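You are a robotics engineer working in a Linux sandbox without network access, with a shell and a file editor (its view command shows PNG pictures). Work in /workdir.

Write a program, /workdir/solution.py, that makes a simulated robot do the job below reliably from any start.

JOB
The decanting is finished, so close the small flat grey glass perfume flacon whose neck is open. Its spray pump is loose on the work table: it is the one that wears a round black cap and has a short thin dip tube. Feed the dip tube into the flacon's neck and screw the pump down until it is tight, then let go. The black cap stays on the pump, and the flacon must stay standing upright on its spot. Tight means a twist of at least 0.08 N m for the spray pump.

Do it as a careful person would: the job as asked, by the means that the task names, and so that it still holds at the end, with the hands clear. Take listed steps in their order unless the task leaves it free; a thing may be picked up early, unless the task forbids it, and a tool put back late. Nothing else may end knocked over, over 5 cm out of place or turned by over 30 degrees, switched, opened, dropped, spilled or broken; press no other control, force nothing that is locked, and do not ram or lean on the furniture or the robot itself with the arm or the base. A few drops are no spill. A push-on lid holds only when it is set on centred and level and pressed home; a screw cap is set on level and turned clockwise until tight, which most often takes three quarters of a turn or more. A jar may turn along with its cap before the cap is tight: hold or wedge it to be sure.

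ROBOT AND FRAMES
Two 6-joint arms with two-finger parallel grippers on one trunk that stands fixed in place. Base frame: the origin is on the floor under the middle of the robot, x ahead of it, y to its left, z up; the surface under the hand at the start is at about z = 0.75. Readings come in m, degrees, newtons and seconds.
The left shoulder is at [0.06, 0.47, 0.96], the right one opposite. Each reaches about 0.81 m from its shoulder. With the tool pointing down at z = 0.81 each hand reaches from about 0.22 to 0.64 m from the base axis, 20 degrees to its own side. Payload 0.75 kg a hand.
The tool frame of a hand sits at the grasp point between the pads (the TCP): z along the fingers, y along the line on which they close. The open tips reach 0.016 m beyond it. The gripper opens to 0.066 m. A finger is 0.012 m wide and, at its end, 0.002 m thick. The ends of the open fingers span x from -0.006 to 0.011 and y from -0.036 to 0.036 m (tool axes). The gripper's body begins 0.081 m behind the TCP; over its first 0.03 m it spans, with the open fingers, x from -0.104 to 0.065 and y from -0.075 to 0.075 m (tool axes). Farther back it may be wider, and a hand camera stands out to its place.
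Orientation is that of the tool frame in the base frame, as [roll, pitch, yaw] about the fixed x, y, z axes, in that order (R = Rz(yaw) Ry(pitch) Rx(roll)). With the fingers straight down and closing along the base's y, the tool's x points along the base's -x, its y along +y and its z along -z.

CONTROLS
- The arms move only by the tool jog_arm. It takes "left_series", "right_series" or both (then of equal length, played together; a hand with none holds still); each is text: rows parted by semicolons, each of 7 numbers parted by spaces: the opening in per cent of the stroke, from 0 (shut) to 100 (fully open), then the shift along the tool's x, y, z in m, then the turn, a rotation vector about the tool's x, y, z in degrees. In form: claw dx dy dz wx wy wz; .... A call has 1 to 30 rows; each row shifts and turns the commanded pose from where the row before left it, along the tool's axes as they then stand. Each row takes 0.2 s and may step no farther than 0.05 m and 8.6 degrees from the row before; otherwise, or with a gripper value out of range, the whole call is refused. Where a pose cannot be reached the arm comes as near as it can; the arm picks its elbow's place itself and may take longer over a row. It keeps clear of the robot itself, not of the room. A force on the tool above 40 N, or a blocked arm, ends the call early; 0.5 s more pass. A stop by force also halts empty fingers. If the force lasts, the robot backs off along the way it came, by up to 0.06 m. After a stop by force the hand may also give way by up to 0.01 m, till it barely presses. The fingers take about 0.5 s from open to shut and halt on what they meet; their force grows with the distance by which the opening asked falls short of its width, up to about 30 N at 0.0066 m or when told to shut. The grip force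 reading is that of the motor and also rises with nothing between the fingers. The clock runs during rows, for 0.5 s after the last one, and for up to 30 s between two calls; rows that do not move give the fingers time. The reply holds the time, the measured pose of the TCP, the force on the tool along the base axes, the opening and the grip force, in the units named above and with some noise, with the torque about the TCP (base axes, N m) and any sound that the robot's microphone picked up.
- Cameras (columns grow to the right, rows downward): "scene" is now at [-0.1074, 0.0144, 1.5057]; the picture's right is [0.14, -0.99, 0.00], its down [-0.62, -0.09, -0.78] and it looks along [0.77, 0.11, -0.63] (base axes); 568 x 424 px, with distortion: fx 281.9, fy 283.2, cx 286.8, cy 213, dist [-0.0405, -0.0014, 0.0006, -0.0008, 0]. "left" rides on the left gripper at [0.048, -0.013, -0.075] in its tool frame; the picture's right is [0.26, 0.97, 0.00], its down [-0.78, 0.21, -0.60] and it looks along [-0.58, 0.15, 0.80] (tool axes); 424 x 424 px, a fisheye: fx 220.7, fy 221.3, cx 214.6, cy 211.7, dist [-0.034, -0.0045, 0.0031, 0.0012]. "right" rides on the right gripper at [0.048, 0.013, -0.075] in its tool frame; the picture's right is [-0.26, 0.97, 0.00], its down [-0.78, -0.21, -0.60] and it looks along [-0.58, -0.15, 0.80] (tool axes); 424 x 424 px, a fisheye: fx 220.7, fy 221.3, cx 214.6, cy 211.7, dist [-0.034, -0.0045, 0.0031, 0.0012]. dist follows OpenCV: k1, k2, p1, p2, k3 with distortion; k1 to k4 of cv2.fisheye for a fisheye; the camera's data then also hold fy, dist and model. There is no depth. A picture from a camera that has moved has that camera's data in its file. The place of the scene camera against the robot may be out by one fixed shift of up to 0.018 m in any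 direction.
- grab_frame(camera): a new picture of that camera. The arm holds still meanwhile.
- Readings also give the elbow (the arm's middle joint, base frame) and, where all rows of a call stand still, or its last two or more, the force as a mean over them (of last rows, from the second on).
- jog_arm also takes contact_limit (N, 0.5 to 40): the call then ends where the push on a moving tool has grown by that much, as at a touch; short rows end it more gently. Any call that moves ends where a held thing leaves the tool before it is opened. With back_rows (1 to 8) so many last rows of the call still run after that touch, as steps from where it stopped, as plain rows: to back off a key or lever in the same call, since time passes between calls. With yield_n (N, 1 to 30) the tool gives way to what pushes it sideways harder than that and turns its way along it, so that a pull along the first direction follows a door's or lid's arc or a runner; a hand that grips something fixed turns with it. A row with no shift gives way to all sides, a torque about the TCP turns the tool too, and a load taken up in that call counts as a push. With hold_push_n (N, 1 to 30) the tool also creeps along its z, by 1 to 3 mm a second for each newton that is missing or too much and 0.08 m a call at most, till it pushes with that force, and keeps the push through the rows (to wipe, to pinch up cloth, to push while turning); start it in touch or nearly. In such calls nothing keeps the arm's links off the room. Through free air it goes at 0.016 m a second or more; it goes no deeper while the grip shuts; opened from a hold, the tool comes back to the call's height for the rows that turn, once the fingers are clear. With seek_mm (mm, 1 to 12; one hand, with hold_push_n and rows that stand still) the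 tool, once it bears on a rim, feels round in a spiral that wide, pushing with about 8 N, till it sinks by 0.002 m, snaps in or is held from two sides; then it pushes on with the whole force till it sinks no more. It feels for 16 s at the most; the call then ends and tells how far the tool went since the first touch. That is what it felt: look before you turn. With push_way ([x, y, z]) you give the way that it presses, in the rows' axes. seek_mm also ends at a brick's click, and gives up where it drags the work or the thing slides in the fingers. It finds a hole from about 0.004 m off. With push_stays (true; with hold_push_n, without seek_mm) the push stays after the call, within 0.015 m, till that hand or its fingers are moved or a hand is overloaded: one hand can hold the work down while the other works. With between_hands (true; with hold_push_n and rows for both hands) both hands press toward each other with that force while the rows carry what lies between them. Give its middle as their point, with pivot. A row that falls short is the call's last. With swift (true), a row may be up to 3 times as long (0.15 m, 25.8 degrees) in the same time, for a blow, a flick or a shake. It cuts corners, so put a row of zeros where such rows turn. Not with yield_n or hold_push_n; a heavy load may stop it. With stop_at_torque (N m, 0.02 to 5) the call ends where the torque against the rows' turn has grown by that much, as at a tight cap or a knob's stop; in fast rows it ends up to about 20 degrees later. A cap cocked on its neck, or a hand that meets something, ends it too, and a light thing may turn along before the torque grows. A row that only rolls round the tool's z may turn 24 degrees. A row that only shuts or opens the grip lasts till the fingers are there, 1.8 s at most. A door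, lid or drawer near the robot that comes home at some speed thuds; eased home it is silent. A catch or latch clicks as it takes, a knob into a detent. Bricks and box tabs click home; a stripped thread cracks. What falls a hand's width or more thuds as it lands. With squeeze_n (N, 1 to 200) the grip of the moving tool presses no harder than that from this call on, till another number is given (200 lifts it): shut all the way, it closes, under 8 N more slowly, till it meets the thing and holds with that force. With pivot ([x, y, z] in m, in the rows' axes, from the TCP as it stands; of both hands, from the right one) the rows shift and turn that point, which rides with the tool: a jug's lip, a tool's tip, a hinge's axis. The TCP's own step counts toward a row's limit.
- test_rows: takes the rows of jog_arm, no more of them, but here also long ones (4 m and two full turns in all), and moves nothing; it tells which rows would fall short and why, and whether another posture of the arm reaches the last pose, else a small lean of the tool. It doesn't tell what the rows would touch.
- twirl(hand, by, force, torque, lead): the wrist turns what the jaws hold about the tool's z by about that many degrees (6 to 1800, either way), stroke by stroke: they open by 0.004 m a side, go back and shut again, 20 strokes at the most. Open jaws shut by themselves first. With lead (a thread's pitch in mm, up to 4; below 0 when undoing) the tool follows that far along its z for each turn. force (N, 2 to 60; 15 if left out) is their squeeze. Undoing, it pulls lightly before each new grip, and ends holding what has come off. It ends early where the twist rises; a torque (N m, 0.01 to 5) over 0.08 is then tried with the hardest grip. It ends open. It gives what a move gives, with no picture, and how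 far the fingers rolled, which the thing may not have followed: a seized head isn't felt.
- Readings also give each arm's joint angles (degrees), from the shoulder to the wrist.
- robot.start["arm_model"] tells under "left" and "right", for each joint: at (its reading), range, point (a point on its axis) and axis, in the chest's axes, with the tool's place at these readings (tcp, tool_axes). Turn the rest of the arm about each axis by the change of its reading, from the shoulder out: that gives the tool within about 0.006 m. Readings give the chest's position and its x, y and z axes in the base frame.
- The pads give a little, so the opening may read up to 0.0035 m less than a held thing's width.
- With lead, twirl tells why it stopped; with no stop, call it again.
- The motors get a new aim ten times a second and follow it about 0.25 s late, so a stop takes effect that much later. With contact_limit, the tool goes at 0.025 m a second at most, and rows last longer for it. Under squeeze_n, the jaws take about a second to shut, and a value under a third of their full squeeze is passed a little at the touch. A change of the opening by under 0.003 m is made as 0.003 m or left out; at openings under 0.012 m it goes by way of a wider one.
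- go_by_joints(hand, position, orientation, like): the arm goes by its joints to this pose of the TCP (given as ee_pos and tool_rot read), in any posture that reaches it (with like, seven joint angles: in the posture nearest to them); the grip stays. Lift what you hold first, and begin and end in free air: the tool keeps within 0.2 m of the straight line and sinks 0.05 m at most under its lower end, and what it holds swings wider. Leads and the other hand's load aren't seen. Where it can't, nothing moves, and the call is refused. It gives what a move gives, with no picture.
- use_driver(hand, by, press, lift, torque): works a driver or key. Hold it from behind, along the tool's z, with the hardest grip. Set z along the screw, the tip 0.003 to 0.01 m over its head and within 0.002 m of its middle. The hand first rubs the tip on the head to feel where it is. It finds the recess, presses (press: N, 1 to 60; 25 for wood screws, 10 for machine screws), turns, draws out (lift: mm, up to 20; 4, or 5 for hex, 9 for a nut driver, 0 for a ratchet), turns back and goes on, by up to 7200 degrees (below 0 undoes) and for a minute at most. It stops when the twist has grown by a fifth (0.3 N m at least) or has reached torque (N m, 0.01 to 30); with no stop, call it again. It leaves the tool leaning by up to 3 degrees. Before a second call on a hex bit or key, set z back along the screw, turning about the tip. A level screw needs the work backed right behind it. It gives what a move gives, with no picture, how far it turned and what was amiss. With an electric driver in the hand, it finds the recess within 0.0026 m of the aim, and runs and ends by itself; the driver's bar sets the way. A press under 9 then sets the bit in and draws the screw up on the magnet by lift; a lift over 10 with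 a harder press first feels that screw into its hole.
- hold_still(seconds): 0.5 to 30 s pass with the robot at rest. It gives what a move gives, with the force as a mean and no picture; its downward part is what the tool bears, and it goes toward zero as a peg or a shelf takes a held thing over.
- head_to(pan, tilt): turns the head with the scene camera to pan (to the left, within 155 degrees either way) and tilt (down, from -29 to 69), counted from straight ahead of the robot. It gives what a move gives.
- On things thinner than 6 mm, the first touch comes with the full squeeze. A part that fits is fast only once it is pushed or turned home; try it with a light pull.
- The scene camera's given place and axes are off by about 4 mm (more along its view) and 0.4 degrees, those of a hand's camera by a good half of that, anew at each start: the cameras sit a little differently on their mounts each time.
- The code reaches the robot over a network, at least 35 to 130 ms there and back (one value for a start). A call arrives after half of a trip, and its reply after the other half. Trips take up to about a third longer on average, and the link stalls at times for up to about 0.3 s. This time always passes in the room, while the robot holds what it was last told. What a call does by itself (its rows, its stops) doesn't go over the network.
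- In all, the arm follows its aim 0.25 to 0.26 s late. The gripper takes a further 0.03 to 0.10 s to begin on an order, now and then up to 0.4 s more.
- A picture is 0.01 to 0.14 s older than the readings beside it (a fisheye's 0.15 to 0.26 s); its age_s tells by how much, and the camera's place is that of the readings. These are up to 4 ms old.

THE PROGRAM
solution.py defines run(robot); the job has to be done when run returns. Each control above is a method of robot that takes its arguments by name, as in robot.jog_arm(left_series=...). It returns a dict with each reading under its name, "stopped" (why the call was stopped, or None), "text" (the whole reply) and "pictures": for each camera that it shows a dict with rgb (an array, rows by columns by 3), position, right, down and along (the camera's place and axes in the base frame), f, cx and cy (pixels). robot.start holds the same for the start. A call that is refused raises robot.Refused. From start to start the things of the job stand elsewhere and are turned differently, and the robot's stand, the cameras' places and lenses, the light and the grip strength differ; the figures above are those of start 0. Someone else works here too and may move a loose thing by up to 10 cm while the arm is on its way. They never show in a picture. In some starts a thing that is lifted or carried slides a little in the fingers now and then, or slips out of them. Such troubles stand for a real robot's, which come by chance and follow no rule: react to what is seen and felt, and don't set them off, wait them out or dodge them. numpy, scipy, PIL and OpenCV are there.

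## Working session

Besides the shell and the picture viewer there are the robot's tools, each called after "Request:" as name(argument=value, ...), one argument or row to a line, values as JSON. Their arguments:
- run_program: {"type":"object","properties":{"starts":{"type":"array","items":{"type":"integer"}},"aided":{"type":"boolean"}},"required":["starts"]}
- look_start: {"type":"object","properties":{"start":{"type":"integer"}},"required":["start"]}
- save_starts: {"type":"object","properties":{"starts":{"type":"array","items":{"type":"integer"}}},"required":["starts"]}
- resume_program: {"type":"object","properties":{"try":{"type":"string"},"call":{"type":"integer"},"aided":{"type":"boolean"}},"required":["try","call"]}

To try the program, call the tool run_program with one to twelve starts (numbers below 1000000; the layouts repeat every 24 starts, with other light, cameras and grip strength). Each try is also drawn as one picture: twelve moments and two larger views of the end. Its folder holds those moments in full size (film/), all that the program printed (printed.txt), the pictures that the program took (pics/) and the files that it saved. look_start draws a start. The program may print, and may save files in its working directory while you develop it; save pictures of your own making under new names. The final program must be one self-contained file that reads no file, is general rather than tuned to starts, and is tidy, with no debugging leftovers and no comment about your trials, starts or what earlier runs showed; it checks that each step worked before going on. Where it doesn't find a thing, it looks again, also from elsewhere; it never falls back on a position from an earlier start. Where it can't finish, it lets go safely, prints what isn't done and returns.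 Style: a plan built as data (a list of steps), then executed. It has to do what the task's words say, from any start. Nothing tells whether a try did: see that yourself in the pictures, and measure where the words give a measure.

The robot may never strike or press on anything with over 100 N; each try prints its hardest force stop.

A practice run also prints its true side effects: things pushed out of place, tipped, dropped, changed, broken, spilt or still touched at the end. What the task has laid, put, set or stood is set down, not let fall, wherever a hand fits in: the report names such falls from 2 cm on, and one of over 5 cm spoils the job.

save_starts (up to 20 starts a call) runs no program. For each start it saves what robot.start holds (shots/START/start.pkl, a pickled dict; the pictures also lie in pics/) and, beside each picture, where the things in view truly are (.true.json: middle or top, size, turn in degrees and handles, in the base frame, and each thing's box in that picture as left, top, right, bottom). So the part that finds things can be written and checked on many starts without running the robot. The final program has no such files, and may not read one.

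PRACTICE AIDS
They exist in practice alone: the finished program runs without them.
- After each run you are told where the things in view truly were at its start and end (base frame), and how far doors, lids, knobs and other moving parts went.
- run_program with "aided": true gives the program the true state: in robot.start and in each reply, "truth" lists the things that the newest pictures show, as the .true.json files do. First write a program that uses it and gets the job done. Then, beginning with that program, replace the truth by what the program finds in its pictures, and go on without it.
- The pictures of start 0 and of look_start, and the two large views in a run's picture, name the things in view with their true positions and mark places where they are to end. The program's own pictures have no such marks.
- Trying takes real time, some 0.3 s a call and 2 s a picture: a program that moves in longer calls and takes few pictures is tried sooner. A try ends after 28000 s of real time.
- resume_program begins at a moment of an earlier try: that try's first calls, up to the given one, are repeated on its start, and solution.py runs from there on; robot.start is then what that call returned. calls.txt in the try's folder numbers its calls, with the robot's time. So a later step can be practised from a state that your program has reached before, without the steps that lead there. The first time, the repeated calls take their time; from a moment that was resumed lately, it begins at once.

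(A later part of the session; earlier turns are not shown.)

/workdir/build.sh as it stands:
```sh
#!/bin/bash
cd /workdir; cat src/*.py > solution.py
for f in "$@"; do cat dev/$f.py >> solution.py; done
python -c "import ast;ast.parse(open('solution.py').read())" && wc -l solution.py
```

View /workdir/m.png

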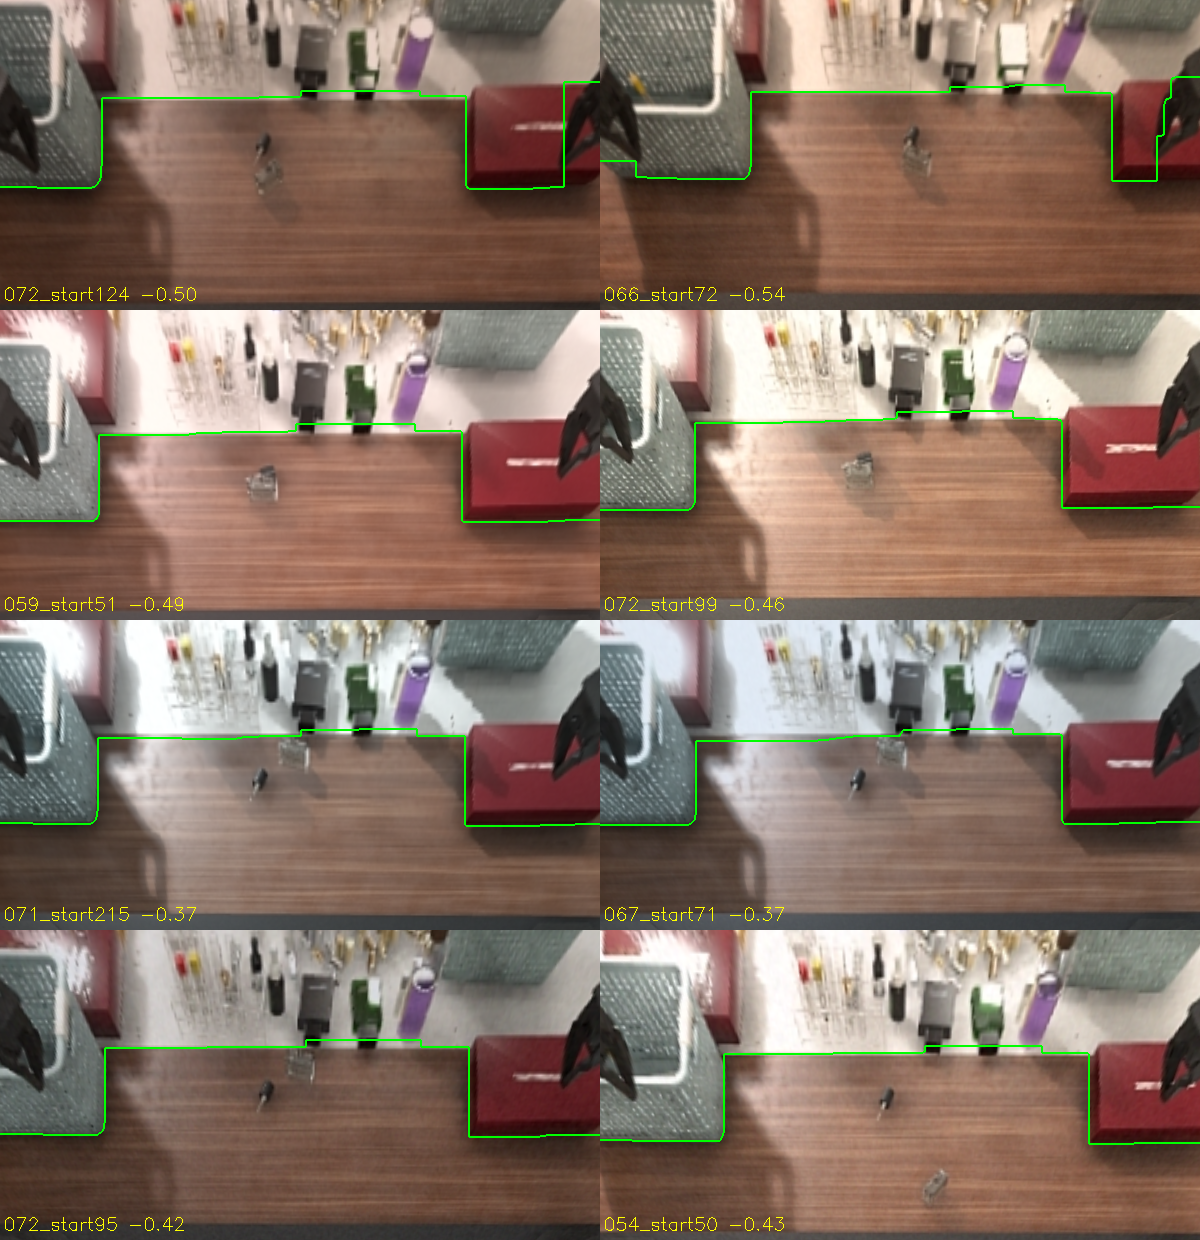

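```bash
cd /workdir && export OMP_NUM_THREADS=1 && python t_feas.py && ./build.sh aid
```

```text
runs/071_start212
-0.02   inf@  0(inf)     5@  0(  0) S    0 r150 |     7@320(  1)     4@  0(  0) S    0 r150 |     4@330(  1)     5@350(  0) S    0 r150
0   inf@  0(inf)     8@  0(  0) S    1 r120 |   inf@  0(inf)     8@  0(  1) S    1 r120 |     6@330(  1)     8@  0(  2) S    3 r120
0.02   inf@  0(inf)     8@  0(  2) S    4 r 70 |   inf@  0(inf)     8@  0(  3) S    5 r 90 |    11@320(  2)     8@  0(  3) S    5 r 90
0.035   inf@  0(inf)     8@  0(  3) S    6 r 70 |   inf@  0(inf)     8@  0(  3) S    6 r 70 |    15@320(  5)     8@  0(  3) S    6 r 70
runs/071_start215
-0.02     4@350(  0)     4@  0(  0) S    5 r 70 |     3@340(  0)     6@ 80(  0) S    6 l 70 |     3@350(  0)     6@ 10(  0) S    5 l 90
0     6@340(  0)     7@  0(  0) S    6 r 70 |     5@340(  0)     8@  0(  0) S    7 l 70 |     5@340(  0)     9@ 80(  0) S    6 l 70
0.02     7@340(  0)     8@ 10(  0) S    7 r 70 |     7@340(  0)     8@ 10(  0) S    9 r 70 |     6@340(  0)    11@ 10(  1) S    8 l 70
0.035     9@340(  1)     9@ 10(  3) S   10 r 70 |     7@340(  2)    10@ 10(  3) S   37 r 70 |     7@350(  2)    11@ 10(  4) S   15 l 70
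runs/071_start208
-0.02     4@350(  0)     3@  0(  0) S    3 r120 |     4@350(  0)     3@  0(  0) S    4 r 90 |     3@330(  0)     3@  0(  0) S    5 l 90
0     4@350(  0)     3@  0(  0) S    4 r 90 |     4@350(  0)     4@  0(  0) S    5 r 70 |     3@340(  0)     5@ 80(  0) S    6 l 70
0.02     5@340(  0)     5@  0(  0) S    5 r 70 |     4@350(  0)     5@  0(  0) S    6 r 70 |     3@340(  0)     7@ 80(  0) S    6 l 70
0.035     6@330(  0)     7@  0(  0) S    5 r 70 |     6@340(  0)     7@  0(  0) S    6 r 70 |     5@340(  0)     8@ 10(  0) S    7 l 70
1921 solution.py
```

Request:
run_program(
  starts=[99,208,212,215,124,72],
  aided=true,
)

```text
start 99: the program ran to its end; ended at 507 s after 350 calls; force stops 0; side effects: none; picture: runs/073_start99/film.png
truly, at the start (base frame, m): small perfume flacon middle [0.439, 0.066, 0.776], turned -93.0 degrees; toner cap middle [0.601, -0.214, 0.918], turned 178.0 degrees; test tube middle [0.602, 0.192, 0.832], turned 90.0 degrees; test tube middle [0.603, 0.217, 0.832], turned 90.0 degrees; test tube middle [0.6, 0.167, 0.832], turned 90.0 degrees; test tube middle [0.598, 0.142, 0.832], turned 90.0 degrees; test tube middle [0.596, 0.117, 0.832], turned 90.0 degrees; round flacon cap middle [0.481, 0.058, 0.76], turned -164.0 degrees; toner bottle middle [0.601, -0.214, 0.835], turned 178.0 degrees; flacon cap middle [0.579, -0.129, 0.764], turned 93.0 degrees; flacon cap middle [0.583, -0.021, 0.764], turned 84.0 degrees; sample cap middle [0.633, -0.189, 0.815], turned 90.0 degrees; test tube rack middle [0.613, 0.154, 0.786], turned 86.0 degrees; white-capped sample tube middle [0.633, -0.189, 0.781], turned 90.0 degrees; green perfume flacon middle [0.631, -0.126, 0.764], turned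 93.0 degrees; dropper cap middle [0.646, 0.05, 0.806], turned 125.0 degrees
truly, at the end (base frame, m): small perfume flacon middle [0.437, 0.065, 0.776], turned -90.0 degrees; lettered box lid middle [0.472, -0.454, 0.778], turned 91.0 degrees; large storage basket middle [0.476, 0.532, 0.83], turned 89.0 degrees; flat gift box middle [0.472, -0.454, 0.77], turned 91.0 degrees; toner cap middle [0.601, -0.214, 0.918], turned 178.0 degrees; sample cap middle [0.49, 0.6, 0.818], turned 90.0 degrees; round flacon cap middle [0.437, 0.065, 0.809], turned -45.0 degrees; test tube middle [0.603, 0.217, 0.832], turned 90.0 degrees; test tube middle [0.602, 0.192, 0.832], turned 90.0 degrees; slim glass vial middle [0.63, 0.396, 0.819], turned 88.0 degrees; toner bottle middle [0.601, -0.214, 0.835], turned 178.0 degrees; slim glass vial middle [0.631, 0.415, 0.819], turned 88.0 degrees; slim glass vial middle [0.633, 0.433, 0.819], turned 88.0 degrees; test tube middle [0.6, 0.167, 0.832], turned 90.0 degrees; slim glass vial middle [0.635, 0.452, 0.819], turned 88.0 degrees; square sample cap middle [0.631, 0.19, 0.842], turned 86.0 degrees
done: the pump is tight on the flacon

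start 208: the program ran to its end; ended at 423 s after 315 calls; force stops 0; side effects: none; picture: runs/073_start208/film.png
truly, at the start (base frame, m): small perfume flacon middle [0.48, -0.025, 0.776], turned -42.0 degrees; spray pump middle [0.451, 0.08, 0.76], turned -114.0 degrees; round flacon cap middle [0.474, 0.07, 0.76], turned -114.0 degrees; toner cap middle [0.601, -0.214, 0.918], turned 178.0 degrees; test tube middle [0.596, 0.117, 0.832], turned 90.0 degrees; test tube middle [0.598, 0.142, 0.832], turned 90.0 degrees; test tube middle [0.6, 0.167, 0.832], turned 90.0 degrees; test tube middle [0.602, 0.192, 0.832], turned 90.0 degrees; test tube middle [0.603, 0.217, 0.832], turned 90.0 degrees; toner bottle middle [0.601, -0.214, 0.835], turned 178.0 degrees; flacon cap middle [0.579, -0.129, 0.764], turned 93.0 degrees; square sample cap middle [0.631, 0.19, 0.842], turned 86.0 degrees; square sample cap middle [0.632, 0.215, 0.838], turned 98.0 degrees; test tube rack middle [0.613, 0.154, 0.786], turned 86.0 degrees; sample cap middle [0.633, -0.189, 0.815], turned 90.0 degrees; flacon cap middle [0.583, -0.021, 0.764], turned 84.0 degrees
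truly, at the end (base frame, m): small perfume flacon middle [0.483, -0.024, 0.776], turned -33.0 degrees; lettered box lid middle [0.472, -0.454, 0.778], turned 91.0 degrees; large storage basket middle [0.476, 0.532, 0.83], turned 89.0 degrees; flat gift box middle [0.472, -0.454, 0.77], turned 91.0 degrees; toner cap middle [0.601, -0.214, 0.918], turned 178.0 degrees; toner bottle middle [0.601, -0.214, 0.835], turned 178.0 degrees; test tube middle [0.603, 0.217, 0.832], turned 90.0 degrees; slim glass vial middle [0.63, 0.396, 0.819], turned 88.0 degrees; slim glass vial middle [0.631, 0.414, 0.819], turned 88.0 degrees; test tube middle [0.602, 0.192, 0.832], turned 90.0 degrees; test tube middle [0.6, 0.167, 0.832], turned 90.0 degrees; test tube middle [0.598, 0.142, 0.832], turned 90.0 degrees; test tube middle [0.596, 0.117, 0.832], turned 90.0 degrees; red-capped sample vial middle [0.632, 0.215, 0.796], turned 98.0 degrees
truly, parts that move: silver button slides from 0 (shut) to 3 (open) mm: -0 at the start, -0 to -0 on the way, -0 at the end
done: the pump is tight on the flacon

start 212: the program ran to its end; ended at 412 s after 299 calls; force stops 0; side effects: none; picture: runs/073_start212/film.png
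truly, at the start (base frame, m): small perfume flacon middle [0.494, -0.136, 0.776], turned -18.0 degrees; toner cap middle [0.601, -0.314, 0.918], turned 178.0 degrees; round flacon cap middle [0.474, -0.03, 0.76], turned -114.0 degrees; test tube middle [0.598, 0.042, 0.832], turned 90.0 degrees; test tube middle [0.6, 0.067, 0.832], turned 90.0 degrees; test tube middle [0.596, 0.017, 0.832], turned 90.0 degrees; test tube middle [0.602, 0.092, 0.832], turned 90.0 degrees; test tube middle [0.603, 0.117, 0.832], turned 90.0 degrees; toner bottle middle [0.601, -0.314, 0.835], turned 178.0 degrees; test tube rack middle [0.613, 0.054, 0.786], turned 86.0 degrees; dropper cap middle [0.646, -0.051, 0.806], turned 125.0 degrees; flacon cap middle [0.579, -0.229, 0.764], turned 93.0 degrees; dropper cap middle [0.666, -0.016, 0.804], turned 120.0 degrees; flacon cap middle [0.583, -0.121, 0.764], turned 84.0 degrees; white-capped sample tube middle [0.633, -0.289, 0.781], turned 90.0 degrees; dropper bottle middle [0.646, -0.051, 0.785], turned 125.0 degrees
truly, at the end (base frame, m): small perfume flacon middle [0.496, -0.133, 0.776], turned -20.0 degrees; large storage basket middle [0.476, 0.432, 0.83], turned 89.0 degrees; sample cap middle [0.515, 0.475, 0.818], turned 90.0 degrees; white wiping cloth middle [0.475, 0.37, 0.754], its own corners [[0.538, 0.313, 0.754], [0.521, 0.442, 0.754], [0.412, 0.427, 0.754], [0.43, 0.298, 0.755]], 100% lying open; toner cap middle [0.601, -0.314, 0.918], turned 178.0 degrees; lettered box lid middle [0.472, -0.554, 0.778], turned 91.0 degrees; flat gift box middle [0.472, -0.554, 0.77], turned 91.0 degrees; toner bottle middle [0.601, -0.314, 0.835], turned 178.0 degrees; round flacon cap middle [0.496, -0.133, 0.809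], turned -137.0 degrees; slim glass vial middle [0.631, 0.314, 0.819], turned 88.0 degrees; sample cap middle [0.633, -0.289, 0.815], turned 90.0 degrees; slim glass vial middle [0.63, 0.296, 0.819], turned 88.0 degrees; flacon cap middle [0.579, -0.229, 0.764], turned 93.0 degrees; sample cap middle [0.642, -0.311, 0.814], turned 90.0 degrees; wide sample cap middle [0.658, -0.31, 0.813], turned 90.0 degrees; white-capped sample tube middle [0.633, -0.289, 0.781], turned 90.0 degrees
truly, parts that move: silver button slides from 0 (shut) to 3 (open) mm: -0 at the start, -0 to -0 on the way, -0 at the end
done: the pump is tight on the flacon

start 215: the program ran to its end; ended at 598 s after 401 calls; force stops 0; side effects: none; picture: runs/073_start215/film.png
truly, at the start (base frame, m): small perfume flacon middle [0.512, 0.004, 0.776], turned -107.0 degrees; toner cap middle [0.601, -0.214, 0.918], turned 178.0 degrees; spray pump middle [0.451, 0.08, 0.76], turned -114.0 degrees; round flacon cap middle [0.474, 0.07, 0.76], turned -114.0 degrees; toner bottle middle [0.601, -0.214, 0.835], turned 178.0 degrees; flacon cap middle [0.579, -0.129, 0.764], turned 93.0 degrees; test tube middle [0.598, 0.142, 0.832], turned 90.0 degrees; test tube middle [0.596, 0.117, 0.832], turned 90.0 degrees; test tube middle [0.6, 0.167, 0.832], turned 90.0 degrees; test tube middle [0.602, 0.192, 0.832], turned 90.0 degrees; flacon cap middle [0.583, -0.021, 0.764], turned 84.0 degrees; test tube middle [0.603, 0.217, 0.832], turned 90.0 degrees; sample cap middle [0.633, -0.189, 0.815], turned 90.0 degrees; sample cap middle [0.642, -0.211, 0.814], turned 90.0 degrees; white-capped sample tube middle [0.633, -0.189, 0.781], turned 90.0 degrees;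 green perfume flacon middle [0.631, -0.126, 0.764], turned 93.0 degrees
truly, at the end (base frame, m): small perfume flacon middle [0.515, 0.003, 0.776], turned -116.0 degrees; lettered box lid middle [0.472, -0.454, 0.778], turned 91.0 degrees; large storage basket middle [0.476, 0.532, 0.83], turned 89.0 degrees; flat gift box middle [0.472, -0.454, 0.77], turned 91.0 degrees; toner cap middle [0.601, -0.214, 0.918], turned 178.0 degrees; test tube middle [0.603, 0.217, 0.832], turned 90.0 degrees; slim glass vial middle [0.63, 0.396, 0.819], turned 88.0 degrees; toner bottle middle [0.601, -0.214, 0.835], turned 178.0 degrees; slim glass vial middle [0.631, 0.414, 0.819], turned 88.0 degrees; test tube middle [0.602, 0.192, 0.832], turned 90.0 degrees; slim glass vial middle [0.633, 0.433, 0.819], turned 88.0 degrees; test tube middle [0.6, 0.167, 0.832], turned 90.0 degrees; test tube middle [0.598, 0.142, 0.832], turned 90.0 degrees; test tube middle [0.596, 0.117, 0.832], turned 90.0 degrees; sample cap middle [0.633, -0.189, 0.815], turned 90.0 degrees
truly, parts that move: silver button slides from 0 (shut) to 3 (open) mm: -0 at the start, -0 to -0 on the way, -0 at the end
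done: the pump is tight on the flacon

start 124: the program ran to its end; ended at 435 s after 301 calls; force stops 0; side effects: none; picture: runs/073_start124/film.png
truly, at the start (base frame, m): small perfume flacon middle [0.444, 0.059, 0.776], turned 131.0 degrees; toner cap middle [0.651, -0.214, 0.918], turned 178.0 degrees; round flacon cap middle [0.524, 0.07, 0.76], turned -114.0 degrees; toner bottle middle [0.651, -0.214, 0.835], turned 178.0 degrees; flacon cap middle [0.629, -0.129, 0.764], turned 93.0 degrees; test tube middle [0.653, 0.217, 0.832], turned 90.0 degrees; test tube middle [0.652, 0.192, 0.832], turned 90.0 degrees; flacon cap middle [0.633, -0.021, 0.764], turned 84.0 degrees; test tube middle [0.65, 0.167, 0.832], turned 90.0 degrees; test tube middle [0.648, 0.142, 0.832], turned 90.0 degrees; sample cap middle [0.683, -0.189, 0.815], turned 90.0 degrees; test tube middle [0.646, 0.117, 0.832], turned 90.0 degrees; large storage basket middle [0.526, 0.532, 0.83], turned 89.0 degrees; white wiping cloth middle [0.525, 0.47, 0.754], its own corners [[0.588, 0.413, 0.754], [0.571, 0.542, 0.754], [0.462, 0.527, 0.754], [0.48, 0.398, 0.755]], 100% lying open; white-capped sample tube middle [0.683, -0.189, 0.781], turned 90.0 degrees; green perfume flacon middle [0.681, -0.126, 0.764], turned 93.0 degrees
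truly, at the end (base frame, m): small perfume flacon middle [0.444, 0.06, 0.776], turned 128.0 degrees; lettered box lid middle [0.522, -0.454, 0.778], turned 91.0 degrees; large storage basket middle [0.526, 0.532, 0.83], turned 89.0 degrees; flat gift box middle [0.522, -0.454, 0.77], turned 91.0 degrees; white wiping cloth middle [0.525, 0.47, 0.754], its own corners [[0.588, 0.413, 0.754], [0.571, 0.542, 0.754], [0.462, 0.527, 0.754], [0.48, 0.398, 0.755]], 100% lying open; round flacon cap middle [0.444, 0.06, 0.809], turned -69.0 degrees; toner cap middle [0.651, -0.214, 0.918], turned 178.0 degrees; test tube middle [0.653, 0.217, 0.832], turned 90.0 degrees
done: the pump is tight on the flacon

start 72: the program ran to its end; ended at 491 s after 357 calls; force stops 0; side effects: none; picture: runs/073_start72/film.png
truly, at the start (base frame, m): small perfume flacon middle [0.462, -0.038, 0.776], turned -108.0 degrees; round flacon cap middle [0.524, -0.03, 0.76], turned -114.0 degrees; test tube middle [0.653, 0.117, 0.832], turned 90.0 degrees; test tube middle [0.652, 0.092, 0.832], turned 90.0 degrees; test tube middle [0.65, 0.067, 0.832], turned 90.0 degrees; test tube middle [0.648, 0.042, 0.832], turned 90.0 degrees; test tube middle [0.646, 0.017, 0.832], turned 90.0 degrees; toner cap middle [0.651, -0.314, 0.918], turned 178.0 degrees; white wiping cloth middle [0.525, 0.37, 0.754], its own corners [[0.588, 0.313, 0.754], [0.571, 0.442, 0.754], [0.462, 0.427, 0.754], [0.48, 0.298, 0.755]], 100% lying open; large storage basket middle [0.526, 0.432, 0.83], turned 89.0 degrees; flacon cap middle [0.633, -0.121, 0.764], turned 84.0 degrees; test tube rack middle [0.663, 0.054, 0.786], turned 86.0 degrees; flacon cap middle [0.629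, -0.229, 0.764], turned 93.0 degrees; toner bottle middle [0.651, -0.314, 0.835], turned 178.0 degrees; slim glass vial middle [0.68, 0.296, 0.819], turned 88.0 degrees; dropper cap middle [0.696, -0.051, 0.806], turned 125.0 degrees
truly, at the end (base frame, m): small perfume flacon middle [0.466, -0.034, 0.776], turned -114.0 degrees; large storage basket middle [0.526, 0.432, 0.83], turned 89.0 degrees; white wiping cloth middle [0.525, 0.37, 0.754], its own corners [[0.588, 0.313, 0.754], [0.571, 0.442, 0.754], [0.462, 0.427, 0.754], [0.48, 0.298, 0.755]], 100% lying open; toner cap middle [0.651, -0.314, 0.918], turned 178.0 degrees; lettered box lid middle [0.522, -0.554, 0.778], turned 91.0 degrees; flat gift box middle [0.522, -0.554, 0.77], turned 91.0 degrees; toner bottle middle [0.651, -0.314, 0.835], turned 178.0 degrees; round flacon cap middle [0.466, -0.034, 0.809], turned -164.0 degrees
done: the pump is tight on the flacon
```

```bash
cd /workdir && export OMP_NUM_THREADS=1 && python t_s.py 073; grep -n "setback" runs/073_*/printed.txt; cat t_s.py; ls dev
```

```text
073_start124 ['[-0.9  0.3  3.2]', '[ 2.2 -0.6 -3.3]'] call 297 t 425.9
   left lean 4 grip 24
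   cap 145 fl   4 (  4) tot 141 z810 mv [ 0  5] T [ 0  0] Fz [ 13   6] dz -1
   cap 149 fl   5 (  2) tot 285 z809 mv [ 0  1] T [ 0 -1] Fz [ 15   7] dz -0
   cap 149 fl  16 ( 14) tot 418 z809 mv [ 3  4] T [-2 -3] Fz [ 9  6] dz -0
   cap 145 fl  48 ( 54) tot 515 z809 mv [-5 -8] T [-2  1] Fz [ 15  10] dz 0
   cap  54 fl  16 ( 18) tot 553 z809 mv [-1  3] T [-2  4] Fz [ 14   4] dz 0
   cap  78 fl  40 ( 40) tot 591 z809 mv [-2  1] T [ 2  1] Fz [ 16  10] dz -4
   cap 105 fl  23 ( 22) tot 673 z809 mv [ 5 -3] T [ 0 -3] Fz [ 15  12] dz -2
   cap 211 fl -149 (-150) tot 1033 z809 mv [ 13   1] T [-6 -1] Fz [-8 -1] dz 5
   END turned 3 moved 1
073_start208 ['[ 0.6  1.3 -0.9]', '[-1.3  0.5  1.3]'] call 311 t 415.6
   right lean 25 grip 29
   cap  70 fl   2 (  9) tot  68 z811 mv [-1 -3] T [-1  8] Fz [ 11   8] dz -5
   cap  72 fl   0 ( -1) tot 140 z810 mv [-3 -4] T [-1  6] Fz [ 9  8] dz -5
   cap  71 fl   0 ( -3) tot 211 z810 mv [ 7  7] T [-6 -5] Fz [ 12  10] dz -4
   cap  70 fl   2 (  4) tot 279 z809 mv [-2 -1] T [-3  3] Fz [ 11   9] dz -4
   cap  72 fl   2 (  1) tot 349 z809 mv [-1  0] T [-14  -7] Fz [ 13  10] dz -4
   cap  70 fl   4 (  4) tot 415 z809 mv [ 1  0] T [ 3 -2] Fz [  9  10] dz -4
   cap  64 fl   4 (  4) tot 475 z809 mv [ 1  0] T [  7 -10] Fz [ 12  10] dz -4
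   cap  57 fl  10 (  9) tot 522 z809 mv [-2 -2] T [-10  -1] Fz [ 18  15] dz -6
   cap  60 fl  30 ( 35) tot 552 z809 mv [ 0  2] T [-6  1] Fz [ 16  13] dz -5
   cap  58 fl   4 (  0) tot 606 z809 mv [ 0  0] T [-2 -5] Fz [ 16  15] dz -6
   cap 294 fl -64 (-64) tot 964 z809 mv [ 4  5] T [  3  10] Fz [-7  2] dz 7
   END turned -9 moved 3
073_start212 ['[2.1 0.4 1.1]', '[-0.6 -0.5  0.8]'] call 295 t 403.3
   right lean 5 grip 33
   cap 150 fl   2 (  2) tot 148 z810 mv [-1 -1] T [ 1 -4] Fz [ 10  16] dz -1
   cap 149 fl  -1 ( -2) tot 298 z809 mv [ 4  1] T [ 3 -4] Fz [ 13   8] dz -1
   cap 150 fl  11 ( 13) tot 437 z809 mv [-5 -4] T [ 1 -2] Fz [ 10   4] dz 0
   cap 140 fl   5 (  3) tot 572 z809 mv [-1  0] T [-2 -5] Fz [ 10  16] dz -1
   cap  75 fl  11 ( 12) tot 636 z809 mv [ 1  1] T [ 6  0] Fz [ 16  17] dz -4
   cap 109 fl   3 (  0) tot 742 z809 mv [ 1  1] T [ 6 -8] Fz [ 18  20] dz -2
   cap -26 fl -28 (-25) tot 744 z809 mv [ 12   8] T [ 2  8] Fz [-7 -4] dz 2
   END turned 2 moved 4
073_start215 ['[-0.1  3.4  1.8]', '[ 2.6 -0.2  1.1]'] call 397 t 587.7 
   setback: the neck or the tube is out of sight 
   setback: the flacon is not where it was seen
   left lean 36 grip 33
   cap  71 fl  -1 (-15) tot  72 z811 mv [-1  3] T [ 3 -7] Fz [ 10  11] dz 9
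   cap  69 fl   1 ( 10) tot 140 z810 mv [-1  1] T [ 1  2] Fz [ 13  10] dz 9
   cap  69 fl   2 (  1) tot 207 z810 mv [-1  2] T [ 5 -9] Fz [ 10  11] dz 10
   cap  71 fl  11 ( 12) tot 267 z809 mv [ 8 -8] T [-2  6] Fz [ 12  10] dz 10
   cap  70 fl   2 ( -0) tot 335 z809 mv [-1 -2] T [-2  4] Fz [ 12   9] dz 10
   cap  70 fl   8 ( 10) tot 397 z809 mv [-3  3] T [-4  1] Fz [ 10  10] dz 10
   cap  68 fl  13 (  8) tot 452 z809 mv [ 2 -2] T [-2 -3] Fz [ 10  10] dz 10
   cap  51 fl   5 ( 10) tot 498 z809 mv [ 0  2] T [ 1  1] Fz [  9  11] dz 7
   cap  68 fl  14 ( 12) tot 552 z809 mv [-2  2] T [-2 -2] Fz [ 16  16] dz 10
   cap  67 fl  18 ( 18) tot 601 z809 mv [ 0  1] T [ 9  0] Fz [ 15  16] dz 10
   cap  58 fl   8 ( 13) tot 651 z809 mv [-2  3] T [ 11   0] Fz [ 17  18] dz 8
   cap 290 fl -71 (-80) tot 1012 z809 mv [ 3 -3] T [  8 -10] Fz [-6  2] dz -7
   END turned 9 moved 3
073_start72 ['[-0.2  1.  -1. ]', '[-5.1 -0.4  6.3]'] call 353 t 482.8 
   setback: the right arm was stopped: stopped in row 6 (right hand): the held thing left the tool; the
   right lean 16 grip 26
   cap  86 fl   4 (  2) tot  82 z811 mv [ 1 -2] T [-4 -3] Fz [ 14   7] dz -4
   cap  90 fl   1 (  4) tot 171 z810 mv [ 0 -2] T [ -8 -10] Fz [ 9  7] dz -3
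   cap  89 fl   3 (  1) tot 257 z809 mv [ 2 -1] T [-6 -3] Fz [ 12   6] dz -3
   cap  90 fl   2 (  1) tot 345 z809 mv [-1 -2] T [-6  0] Fz [ 10   7] dz -3
   cap  89 fl   9 ( 11) tot 425 z809 mv [ 1  0] T [-7 -5] Fz [ 9  7] dz -3
   cap  88 fl   7 (  8) tot 506 z809 mv [-1  6] T [-5 -7] Fz [ 9  7] dz -3
   cap  88 fl  30 ( 29) tot 564 z809 mv [-3  2] T [ 3 -1] Fz [ 16  13] dz -4
   cap  88 fl  20 ( 20) tot 632 z809 mv [-1 -1] T [-6 -2] Fz [ 16  14] dz -4
   cap  89 fl  16 ( 13) tot 705 z809 mv [ 0 -2] T [-4 -7] Fz [ 16  15] dz -4
   cap 272 fl -88 (-84) tot 1065 z809 mv [ 5  7] T [ 3 -4] Fz [-8  1] dz 5
   END turned 6 moved 6
073_start99 ['[-4.9 -0.6  3.5]', '[ 0.5  1.5 -0.9]'] call 346 t 498.4 
   setback: the fingers missed the cap
   left lean 2 grip 33
   cap 150 fl   4 (  6) tot 146 z810 mv [ 5  2] T [ 2 -8] Fz [11 -1] dz -1
   cap 149 fl   8 (  8) tot 287 z809 mv [ 6  0] T [ 2 -9] Fz [12 -4] dz -1
   cap 146 fl  36 ( 35) tot 397 z809 mv [-11   2] T [-1 -4] Fz [11 -3] dz -1
   cap 143 fl  32 ( 30) tot 508 z809 mv [ 2 -1] T [ 2 -4] Fz [11 -5] dz -1
   cap  53 fl   7 (  8) tot 554 z809 mv [ 4 -2] T [-1  0] Fz [ 13   8] dz -0
   cap  78 fl  16 ( 18) tot 616 z809 mv [ 2  1] T [ 0 -7] Fz [ 16   6] dz -4
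   cap 103 fl  14 ( 13) tot 705 z809 mv [-4  1] T [  3 -10] Fz [ 18   8] dz -4
   cap 243 fl -118 (-119) tot 1066 z809 mv [ 5 -2] T [ 4  3] Fz [-7 -7] dz -1
   END turned -3 moved 2
"per-stroke summary: t_s.py 032_start50 ..."
import sys,re,glob,pickle,numpy as np
np.set_printoptions(precision=2,suppress=True,linewidth=200,floatmode='fixed',sign=' ')
for d in sorted(sum([glob.glob(f'runs/{a}*') for a in sys.argv[1:]],[])):
    t=open(f'{d}/debug.txt').read(); L,P=pickle.load(open(f'{d}/log.pkl','rb'))
    B=[e for e in L if e['op']=='bear']
    print(d[5:],re.findall('mounting (.*)',t),re.findall('== (call.*)',t)[-1], *['\n   '+re.sub(' +',' ',l.strip())[:100] for l in t.splitlines() if re.match('setback|TEST',l)][:8])
    pics=sorted(n for n in P if 'C' in P[n].get('truth',{}) and 'F' in P[n]['truth'])
    groups=[]
    for e in B:
        if e['rows']==0: groups.append([])
        groups[-1].append(e)
    tot=0
    for k,g in enumerate(groups):
        a=P[max(n for n in pics if n<g[0]['n'])]['truth']; later=[n for n in pics if n>g[-1]['n']]
        if not later: continue
        b=P[min(later)]['truth']; c=(a['C'][1]-b['C'][1]+60)%360-60; f=(a["F"][1]-b["F"][1]+180)%360-180; est=(re.findall(r'twist followed (\S+)',t)+['?']*30)[k]; tot+=c-f
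        if k==0: print('   %s lean %.0f grip %.0f'%(g[0]['side'],np.degrees(np.arccos(-g[0]['axes'][2,2])),g[0]['grip']))
        print('   cap %3d fl %3d (%3s) tot %3d z%d'%(c,f,est,tot,b['C'][0][2]*1e3+.5),'mv',((b['F'][0]-a['F'][0])*1e3).round().astype(int)[:2],'T',np.array([100*e['T'].mean(0)@e['axes'][:,2] for e in g]).round().astype(int),'Fz',np.array([e['F'][2] for e in g]).round().astype(int),'dz %.0f'%((g[-1]['place'][2]-g[0]['place'][2])*1e3))
    if groups: F0,F1=P[pics[0]]['truth']['F'],P[pics[-1]]['truth']['F']; print('   END turned %d moved %.0f'%((F0[1]-F1[1]+180)%360-180,1e3*np.linalg.norm(F0[0]-F1[0])))
aid.py
arm.py
base.py
collect.py
exp1.py
exp10.py
exp11.py
exp12.py
exp13.py
exp14.py
exp15.py
exp16.py
exp17.py
exp18.py
exp19.py
exp2.py
exp20.py
exp21.py
exp3.py
exp4.py
exp5.py
exp6.py
exp7.py
exp8.py
exp9.py
exp_joint.py
exph.py
kin.py
lift_only.py
slowonly.py
vis.py
```

```bash
cd /workdir && grep -n -B32 -A6 "setback" runs/073_start99/debug.txt | cut -c1-190; echo; grep -n -B14 -A1 "setback" runs/073_start215/debug.txt | cut -c1-190; cat t_m.py
```

```text
19-take the pump to move it
20-== call 6 t 10.6
21-    plan_carry [(32.2, 'left', [-20, 0, 16]), (inf, 'right', [-50, 0, -24])]
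22-  [9 t=20] left C[481  58 760] y-164 t90 F[439  66 776] y-93 t0 P[474  82 760] y-164 t90
23-      search pump 0.99/0.48 [480.   60.1 761. ] az 110
24-      pump 0.99 moved [1.9 0.6 5.4] err [0.8 2.6 6.4] ax [-0.34  0.94  0.  ] 
25-      search flacon 0.23/0.13 [429.8  68.2 802. ] az 89
26-    plan_carry [(23.5, 'left', [-15, 0, 8]), (23.6, 'right', [35, 180, -16])]
27-  [11 t=24] left C[481  58 760] y-164 t90 F[439  66 776] y-93 t0 P[474  82 760] y-164 t90
28-      search pump 1.02/0.67 [479.8  61.1 761. ] az 110
29-      pump 1.02 moved [ 1.1 -0.2  4. ] err [-0.1  2.9  5. ] ax [-0.34  0.94  0.  ] 
30-      search flacon 0.26/0.07 [458.1  72.6 802. ] az 153
31-    plan_carry [(16.1, 'left', [-30, 0, 16]), (24.1, 'right', [35, 180, -16])]
32-  [13 t=29] left C[481  58 760] y-164 t90 F[439  66 776] y-93 t0 P[474  82 760] y-164 t90
33-      search pump 1.00/0.65 [480.7  57.7 761. ] az 109
34-      pump 1.00 moved [1.8 1.1 5.6] err [1.5 0.7 6.6] ax [-0.33  0.95  0.  ] 
35-      search flacon 0.23/0.02 [434.2  68.6 802. ] az 89
36-    plan_carry [(13.9, 'left', [-30, 0, 16]), (21.1, 'right', [35, 180, -16])]
37-    move left to [497.5  72.4 833.2] miss [-0.3  0.2  1.3] F [-16.  10.   3.] call 14
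38-  [15 t=32] left C[481  58 760] y-164 t90 F[439  66 776] y-93 t0 P[474  82 760] y-164 t90
39-      pump 0.97 moved [2.5 1.1 5.4] err [2.1 0.7 6.4] ax [-0.33  0.94  0.  ] 
40-    move left to [490.   69.8 803.2] miss [ 0.  -0.9 -0.1] F [ 4. -1.  5.] call 17
41-  [18 t=34] left C[481  58 760] y-164 t90 F[439  66 776] y-93 t0 P[474  82 760] y-164 t90
42-      pump 1.02 moved [3.8 2.2 5.1] err [4.1 2.1 6.1] ax [-0.33  0.94  0.  ] 
43-    move left to [487.6  69.7 787.2] miss [0.9 0.5 0.1] F [ 6. -2.  7.] call 21
44-  [22 t=38] left C[481  58 760] y-164 t90 F[438  67 776] y-92 t0 P[474  82 760] y-164 t90
45-      pump 1.21 moved [1.6 0.7 3.6] err [4.  1.9 4.6] ax [-0.31  0.95  0.  ] 
46-    lower True by 1.6 [487.8  68.5 785.7] [-16.  12.   8.] call 25
47-    relax [487.8  68.5 785.7] [-16.  12.   8.] -> [487.8  68.9 785.8] [-14.  10.  -0.] strain [ 0.7 -0.   0.8  1.2 -1.4 -1.1] call 26
48-  [27 t=42] left C[481  58 760] y-164 t90 F[437  67 776] y-92 t0 P[474  82 760] y-164 t90
49-      pump 1.22 moved [0.9 0.8 3.8] err [3.5 1.9 4.8] ax [-0.3   0.95  0.  ] 
50-    shut ('left', 0.0, 25.6, array([0.4896, 0.0678, 0.7911]), array([-9.8,  5.7,  1.5]))
51:setback: the fingers missed the cap
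52-raise the hands
53-== call 28 t 43.7
54-    relax [489.6  67.8 791.1] [-10.   6.   2.] -> [489.4  68.1 791.2] [ 3. -1. -1.] strain [ 0.5  0.   0.6  1.6 -1.1 -1.6] call 29
55-look at the neck
56-== call 34 t 51.1
57-find the flacon

106-      pump 0.62 moved [-0.8 -3.1 -1.4] err [ 6.7 11.9 -6.2] ax [ 0.01  0.06 -1.  ] 
107-      seek pump 0.64 moved [-1.7 -3.1 -1. ] err [ 5.8 11.9 -5.9] ax [ 0.01  0.06 -1.  ]
108-aim the tube at the mouth
109-== call 93 t 123.2
110-  [94 t=123] left C[475   6 877] y-127 t4 F[512   4 776] y-107 t0 P[476   7 852] y-127 t4
111-      flacon 0.60 moved [-0.1 -0.2 -0.2] err [-25.1  16.5  12.7] ax [-0.01  0.01  1.  ] yaw -26
112-      pump 0.59 moved [-0.1 -0.4 -1.2] err [ 7.4 14.6 -6.1] ax [-0.  0. -1.] 
113-      pump 0.61 moved [-0.9 -3.3 -1.5] err [ 6.7 11.7 -6.4] ax [ 0.01  0.06 -1.  ] 
114-      seek pump 0.60 moved [ 0.4 -1.2 -1.3] err [ 8.  13.8 -6.1] ax [-0.02  0.02 -1.  ]
115-  [95 t=123] right C[475   6 877] y-127 t4 F[512   4 776] y-107 t0 P[476   7 852] y-127 t4
116-      flacon 0.92 moved [-0. -0. -0.] err [ 6.3 -7.3 16.1] ax [ 0.03 -0.03  1.  ] yaw 2
117-      flacon 0.92 moved [-0.2 -0.  -0. ] err [ 6.  -7.3 16. ] ax [ 0.03 -0.03  1.  ] yaw 2
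118-      seek pump 0.63 moved [ 16.9 -10.  -11.3] err [ 55.8 -18.9 -13. ] ax [-0.18 -0.16 -0.97]
119-      pump 0.65 moved [ 0.9 -0.5 -0.1] err [ 56.7 -19.4 -13. ] ax [-0.21 -0.16 -0.97] 
120:setback: the neck or the tube is out of sight
121-raise the hands
--
125-  [101 t=140] scene C[ 288  371 1023] y-125 t58 F[512   4 776] y-107 t0 P[ 270  382 1010] y-125 t58
126-      search flacon 0.39/0.16 [525.1  10.6 802. ] az 70
127-  [103 t=145] right C[ 288  371 1023] y-125 t58 F[512   4 776] y-107 t0 P[ 269  382 1010] y-125 t58
128-      search flacon 0.78/0.07 [512.4   2.8 802. ] az 71
129-      seek closed 0.90 moved [ 1.8 -3.3  4.7] err [ 2.3 -4.4  4.7] ax [ 0.04 -0.04  1.  ]
130-      closed 0.89 moved [-0.4  0.1  0. ] err [ 1.9 -4.3  4.7] ax [ 0.03 -0.04  1.  ] yaw -1
131-      search flacon 0.08/0.05 [547.6  19.9 802. ] az 150
132-hold the pump over the neck
133-== call 103 t 145.4
134-    plan_feed (np.int64(0), array([ 0.518, -0.102,  0.937]), array([-0.17,  0.62, -0.77]), array([ 0.2 , -0.74, -0.64]))
135-  [107 t=162] right C[457 -14 882] y-106 t4 F[512   4 776] y-107 t0 P[459 -13 857] y-106 t4
136-      seek open 0.95 moved [ 0.6 -9.5 19.8] err [  1.  -10.7  19.8] ax [ 0.06 -0.02  1.  ]
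137-  [108 t=162] left C[457 -14 882] y-107 t4 F[512   4 776] y-107 t0 P[459 -13 857] y-107 t4
138-      seek open 0.58 moved [  3.7  15.4 -16.6] err [  4.1  14.2 -16.6] ax [-0.06  0.06  1.  ]
139:setback: the flacon is not where it was seen
140-raise the hands
"montage: t_m.py 071_start208:435,108 ... [crop]"
import sys,glob,cv2,numpy as np
ims=[]
for a in sys.argv[1:]:
    d,ns=a.split(':')
    for n in ns.split(','):
        fs=sorted(glob.glob(f'runs/{d}/pics/*.png'))
        f=[x for x in fs if x.split('/')[-1].startswith('%03d'%int(n))][0] if n!='e' else fs[-1]
        im=cv2.imread(f); im=im[:424,:424] if im.shape[1]==424 else im[:,72:496]
        im=im.copy(); cv2.putText(im,d[4:]+' '+f.split('/')[-1][:-4],(3,14),0,0.5,(0,255,255),1); ims.append(im)
W=min(4,len(ims))
while len(ims)%W: ims.append(np.zeros_like(ims[0]))
cv2.imwrite('m.png',np.vstack([np.hstack(ims[i:i+W]) for i in range(0,len(ims),W)]))
```

```bash
cd /workdir && sed -n 1,18p runs/073_start99/debug.txt | cut -c1-170; sed -n 57,110p runs/073_start99/debug.txt | cut -c1-170; python t_m.py 073_start99:13,18,22,27 073_start215:94,95,107,108
```

```text
  mounting [-4.9 -0.6  3.5]
  mounting [ 0.5  1.5 -0.9]
raise the hands
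== call 0 t 0
look at the neck
== call 0 t 0
find the flacon
== call 0 t 0
  [4 t=7] scene F[439  66 776] y-93 t0
      search flacon 0.47/0.28 [466.   79.3 802. ] az 103
  [6 t=11] left C[481  58 760] y-164 t90 F[439  66 776] y-93 t0 P[474  82 760] y-164 t90
      search flacon 0.64/0.10 [433.6  69.3 802. ] az 89
      search flacon 0.47/0.01 [465.9  79.3 802. ] az 104
find the pump
== call 6 t 10.6
      search pump 0.49/0.35 [502.1  68.3 761. ] az 106
      search pump 0.98/0.44 [473.4  66.  761. ] az 108
    plan_feed_grip [(inf, 'left', [35, 180]), (inf, 'right', [35, 180])]
find the flacon
== call 34 t 51.1
  [37 t=58] scene F[437  67 776] y-92 t0
      search flacon 0.51/0.34 [465.9  80.4 802. ] az 114
  [40 t=63] left C[481  58 760] y-163 t90 F[437  67 776] y-92 t0 P[474  82 760] y-163 t90
      search flacon 0.68/0.17 [431.2  69.6 802. ] az 90
      search flacon 0.51/0.00 [465.9  80.4 802. ] az 115
find the pump
== call 40 t 62.6
      search pump 0.56/0.33 [499.1  70.6 761. ] az 106
      search pump 0.98/0.37 [472.5  65.9 761. ] az 108
    plan_feed_grip [(inf, 'left', [35, 180]), (inf, 'right', [35, 180])]
take the pump to move it
== call 40 t 62.6
    plan_carry [(11.3, 'left', [-25, 0, 24]), (inf, 'right', [-50, 0, -24])]
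  [43 t=73] left C[481  58 760] y-163 t90 F[437  67 776] y-92 t0 P[474  82 760] y-163 t90
      search pump 1.06/0.53 [477.4  56.5 761. ] az 108
      pump 1.06 moved [3.  1.4 6.1] err [-0.7 -0.1  7.1] ax [-0.31  0.95  0.  ] 
      search flacon 0.17/0.08 [422.7  64.3 802. ] az 97
    plan_carry [(7.9, 'left', [-30, 0, 24]), (27.4, 'right', [35, 180, -16])]
    move left to [506.2  74.6 835.2] miss [ 0.8 -0.5  1.6] F [ 6. -3.  5.] call 45
  [46 t=77] left C[481  58 760] y-163 t90 F[437  67 776] y-92 t0 P[474  82 760] y-163 t90
      pump 1.03 moved [4.2 2.5 7.9] err [0.6 1.  8.9] ax [-0.31  0.95  0.  ] 
    move left to [493.6  71.9 805.2] miss [-1.3 -0.9  0.4] F [-17.   9.   3.] call 48
  [49 t=80] left C[481  58 760] y-163 t90 F[437  67 776] y-92 t0 P[474  82 760] y-163 t90
      pump 1.09 moved [7.  2.  7.2] err [3.5 1.9 8.2] ax [-0.33  0.94  0.  ] 
    move left to [489.9  70.7 789.2] miss [-0.2  0.5 -0.4] F [ 5. -3.  5.] call 51
  [52 t=82] left C[481  58 760] y-163 t90 F[437  67 776] y-92 t0 P[474  82 760] y-163 t90
      pump 1.29 moved [2.8 1.4 5.3] err [2.6 2.1 6.3] ax [-0.31  0.95  0.  ] 
    lower True by 11.0 [485.5  69.8 777.8] [16. -3. 12.] call 62
    relax [485.5  69.8 777.8] [16. -3. 12.] -> [485.3  69.7 777.9] [19. -9. -0.] strain [ 0.6  0.   0.  -0.2 -0.4 -0.6] call 63
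  [64 t=94] left C[481  58 760] y-163 t90 F[436  67 776] y-91 t0 P[474  82 760] y-163 t90
      pump 1.11 moved [2.9 0.7 5.2] err [2.5 1.8 6.2] ax [-0.28  0.96  0.  ] 
    shut ('left', 0.0205, 33.2, array([0.4855, 0.0698, 0.7773]), array([16.1, -9.4,  0.1]))
    move left to [517.   80.8 852.3] miss [-0.5  1.4 -2.6] F [-25.  13.  -0.] call 66
  [67 t=97] left C[512  69 833] y-163 t91 F[436  67 776] y-91 t0 P[504  93 833] y-163 t91
      pump 1.22 moved [-0.3 -0.1  0.2] err [1.5 3.  4.3] ax [-0.3   0.95  0.04] 
      pump 1.27 moved [-0.3  0.   0.2] err [1.5 3.1 4.2] ax [-0.29  0.96  0.07] 
      seek pump 1.27 moved [-0.   0.1  0.6] err [1.8 3.2 4.7] ax [-0.29  0.96  0.07]
lay the pump within reach
== call 67 t 97.3
  [68 t=97] left C[512  69 833] y-163 t91 F[436  67 776] y-91 t0 P[505  93 833] y-163 t91
      pump 1.25 moved [-0.  0.  0.] err [1.5 3.  4.3] ax [-0.29  0.96  0.05] 
      pump 1.26 moved [-0.   0.1 -0. ] err [1.5 3.1 4.2] ax [-0.28  0.96  0.07] 
      seek pump 1.25 moved [0.5 0.2 0.8] err [2.  3.2 5.1] ax [-0.29  0.95  0.05]
  [70 t=104] left C[416 179 833] y103 t91 F[436  67 776] y-91 t0 P[441 185 833] y103 t91
      pump 1.22 moved [0.3 0.4 0. ] err [1.3 2.2 4.3] ax [0.97 0.26 0.  ] 
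      pump 1.22 moved [0.3 0.4 0. ] err [1.3 2.2 4.3] ax [0.97 0.26 0.  ] 
      seek pump 1.22 moved [0.3 0.4 0.2] err [1.3 2.2 4.4] ax [0.97 0.26 0.  ]
    move left to [429.  181.6 786.3] miss [-1.1 -0.5  0.6] F [-12.   6.   6.] call 71
    lower True by 10.1 [428.9 180.7 776.8] [ 4.  0. 16.] call 78
    relax [428.9 180.7 776.8] [ 4.  0. 16.] -> [429.  180.6 776.8] [11. -6.  2.] strain [-0.1  0.   0.4 -1.2 -0.1 -0.1] call 79
    move left to [428.8 180.9 851.7] miss [-1.2  1.2 -2.6] F [-2.  1. -9.] call 82
  [83 t=119] left C[418 178 760] y103 t90 F[436  67 776] y-91 t0 P[443 183 760] y103 t90Traceback (most recent call last):
  File "/workdir/t_m.py", line 8, in <module>
    f=[x for x in fs if x.split('/')[-1].startswith('%03d'%int(n))][0] if n!='e' else fs[-1]
      ~~~~~~~~~~~~~~~~~~~~~~~~~~~~~~~~~~~~~~~~~~~~~~~~~~~~~~~~~~~~~^^^
IndexError: list index out of range
```

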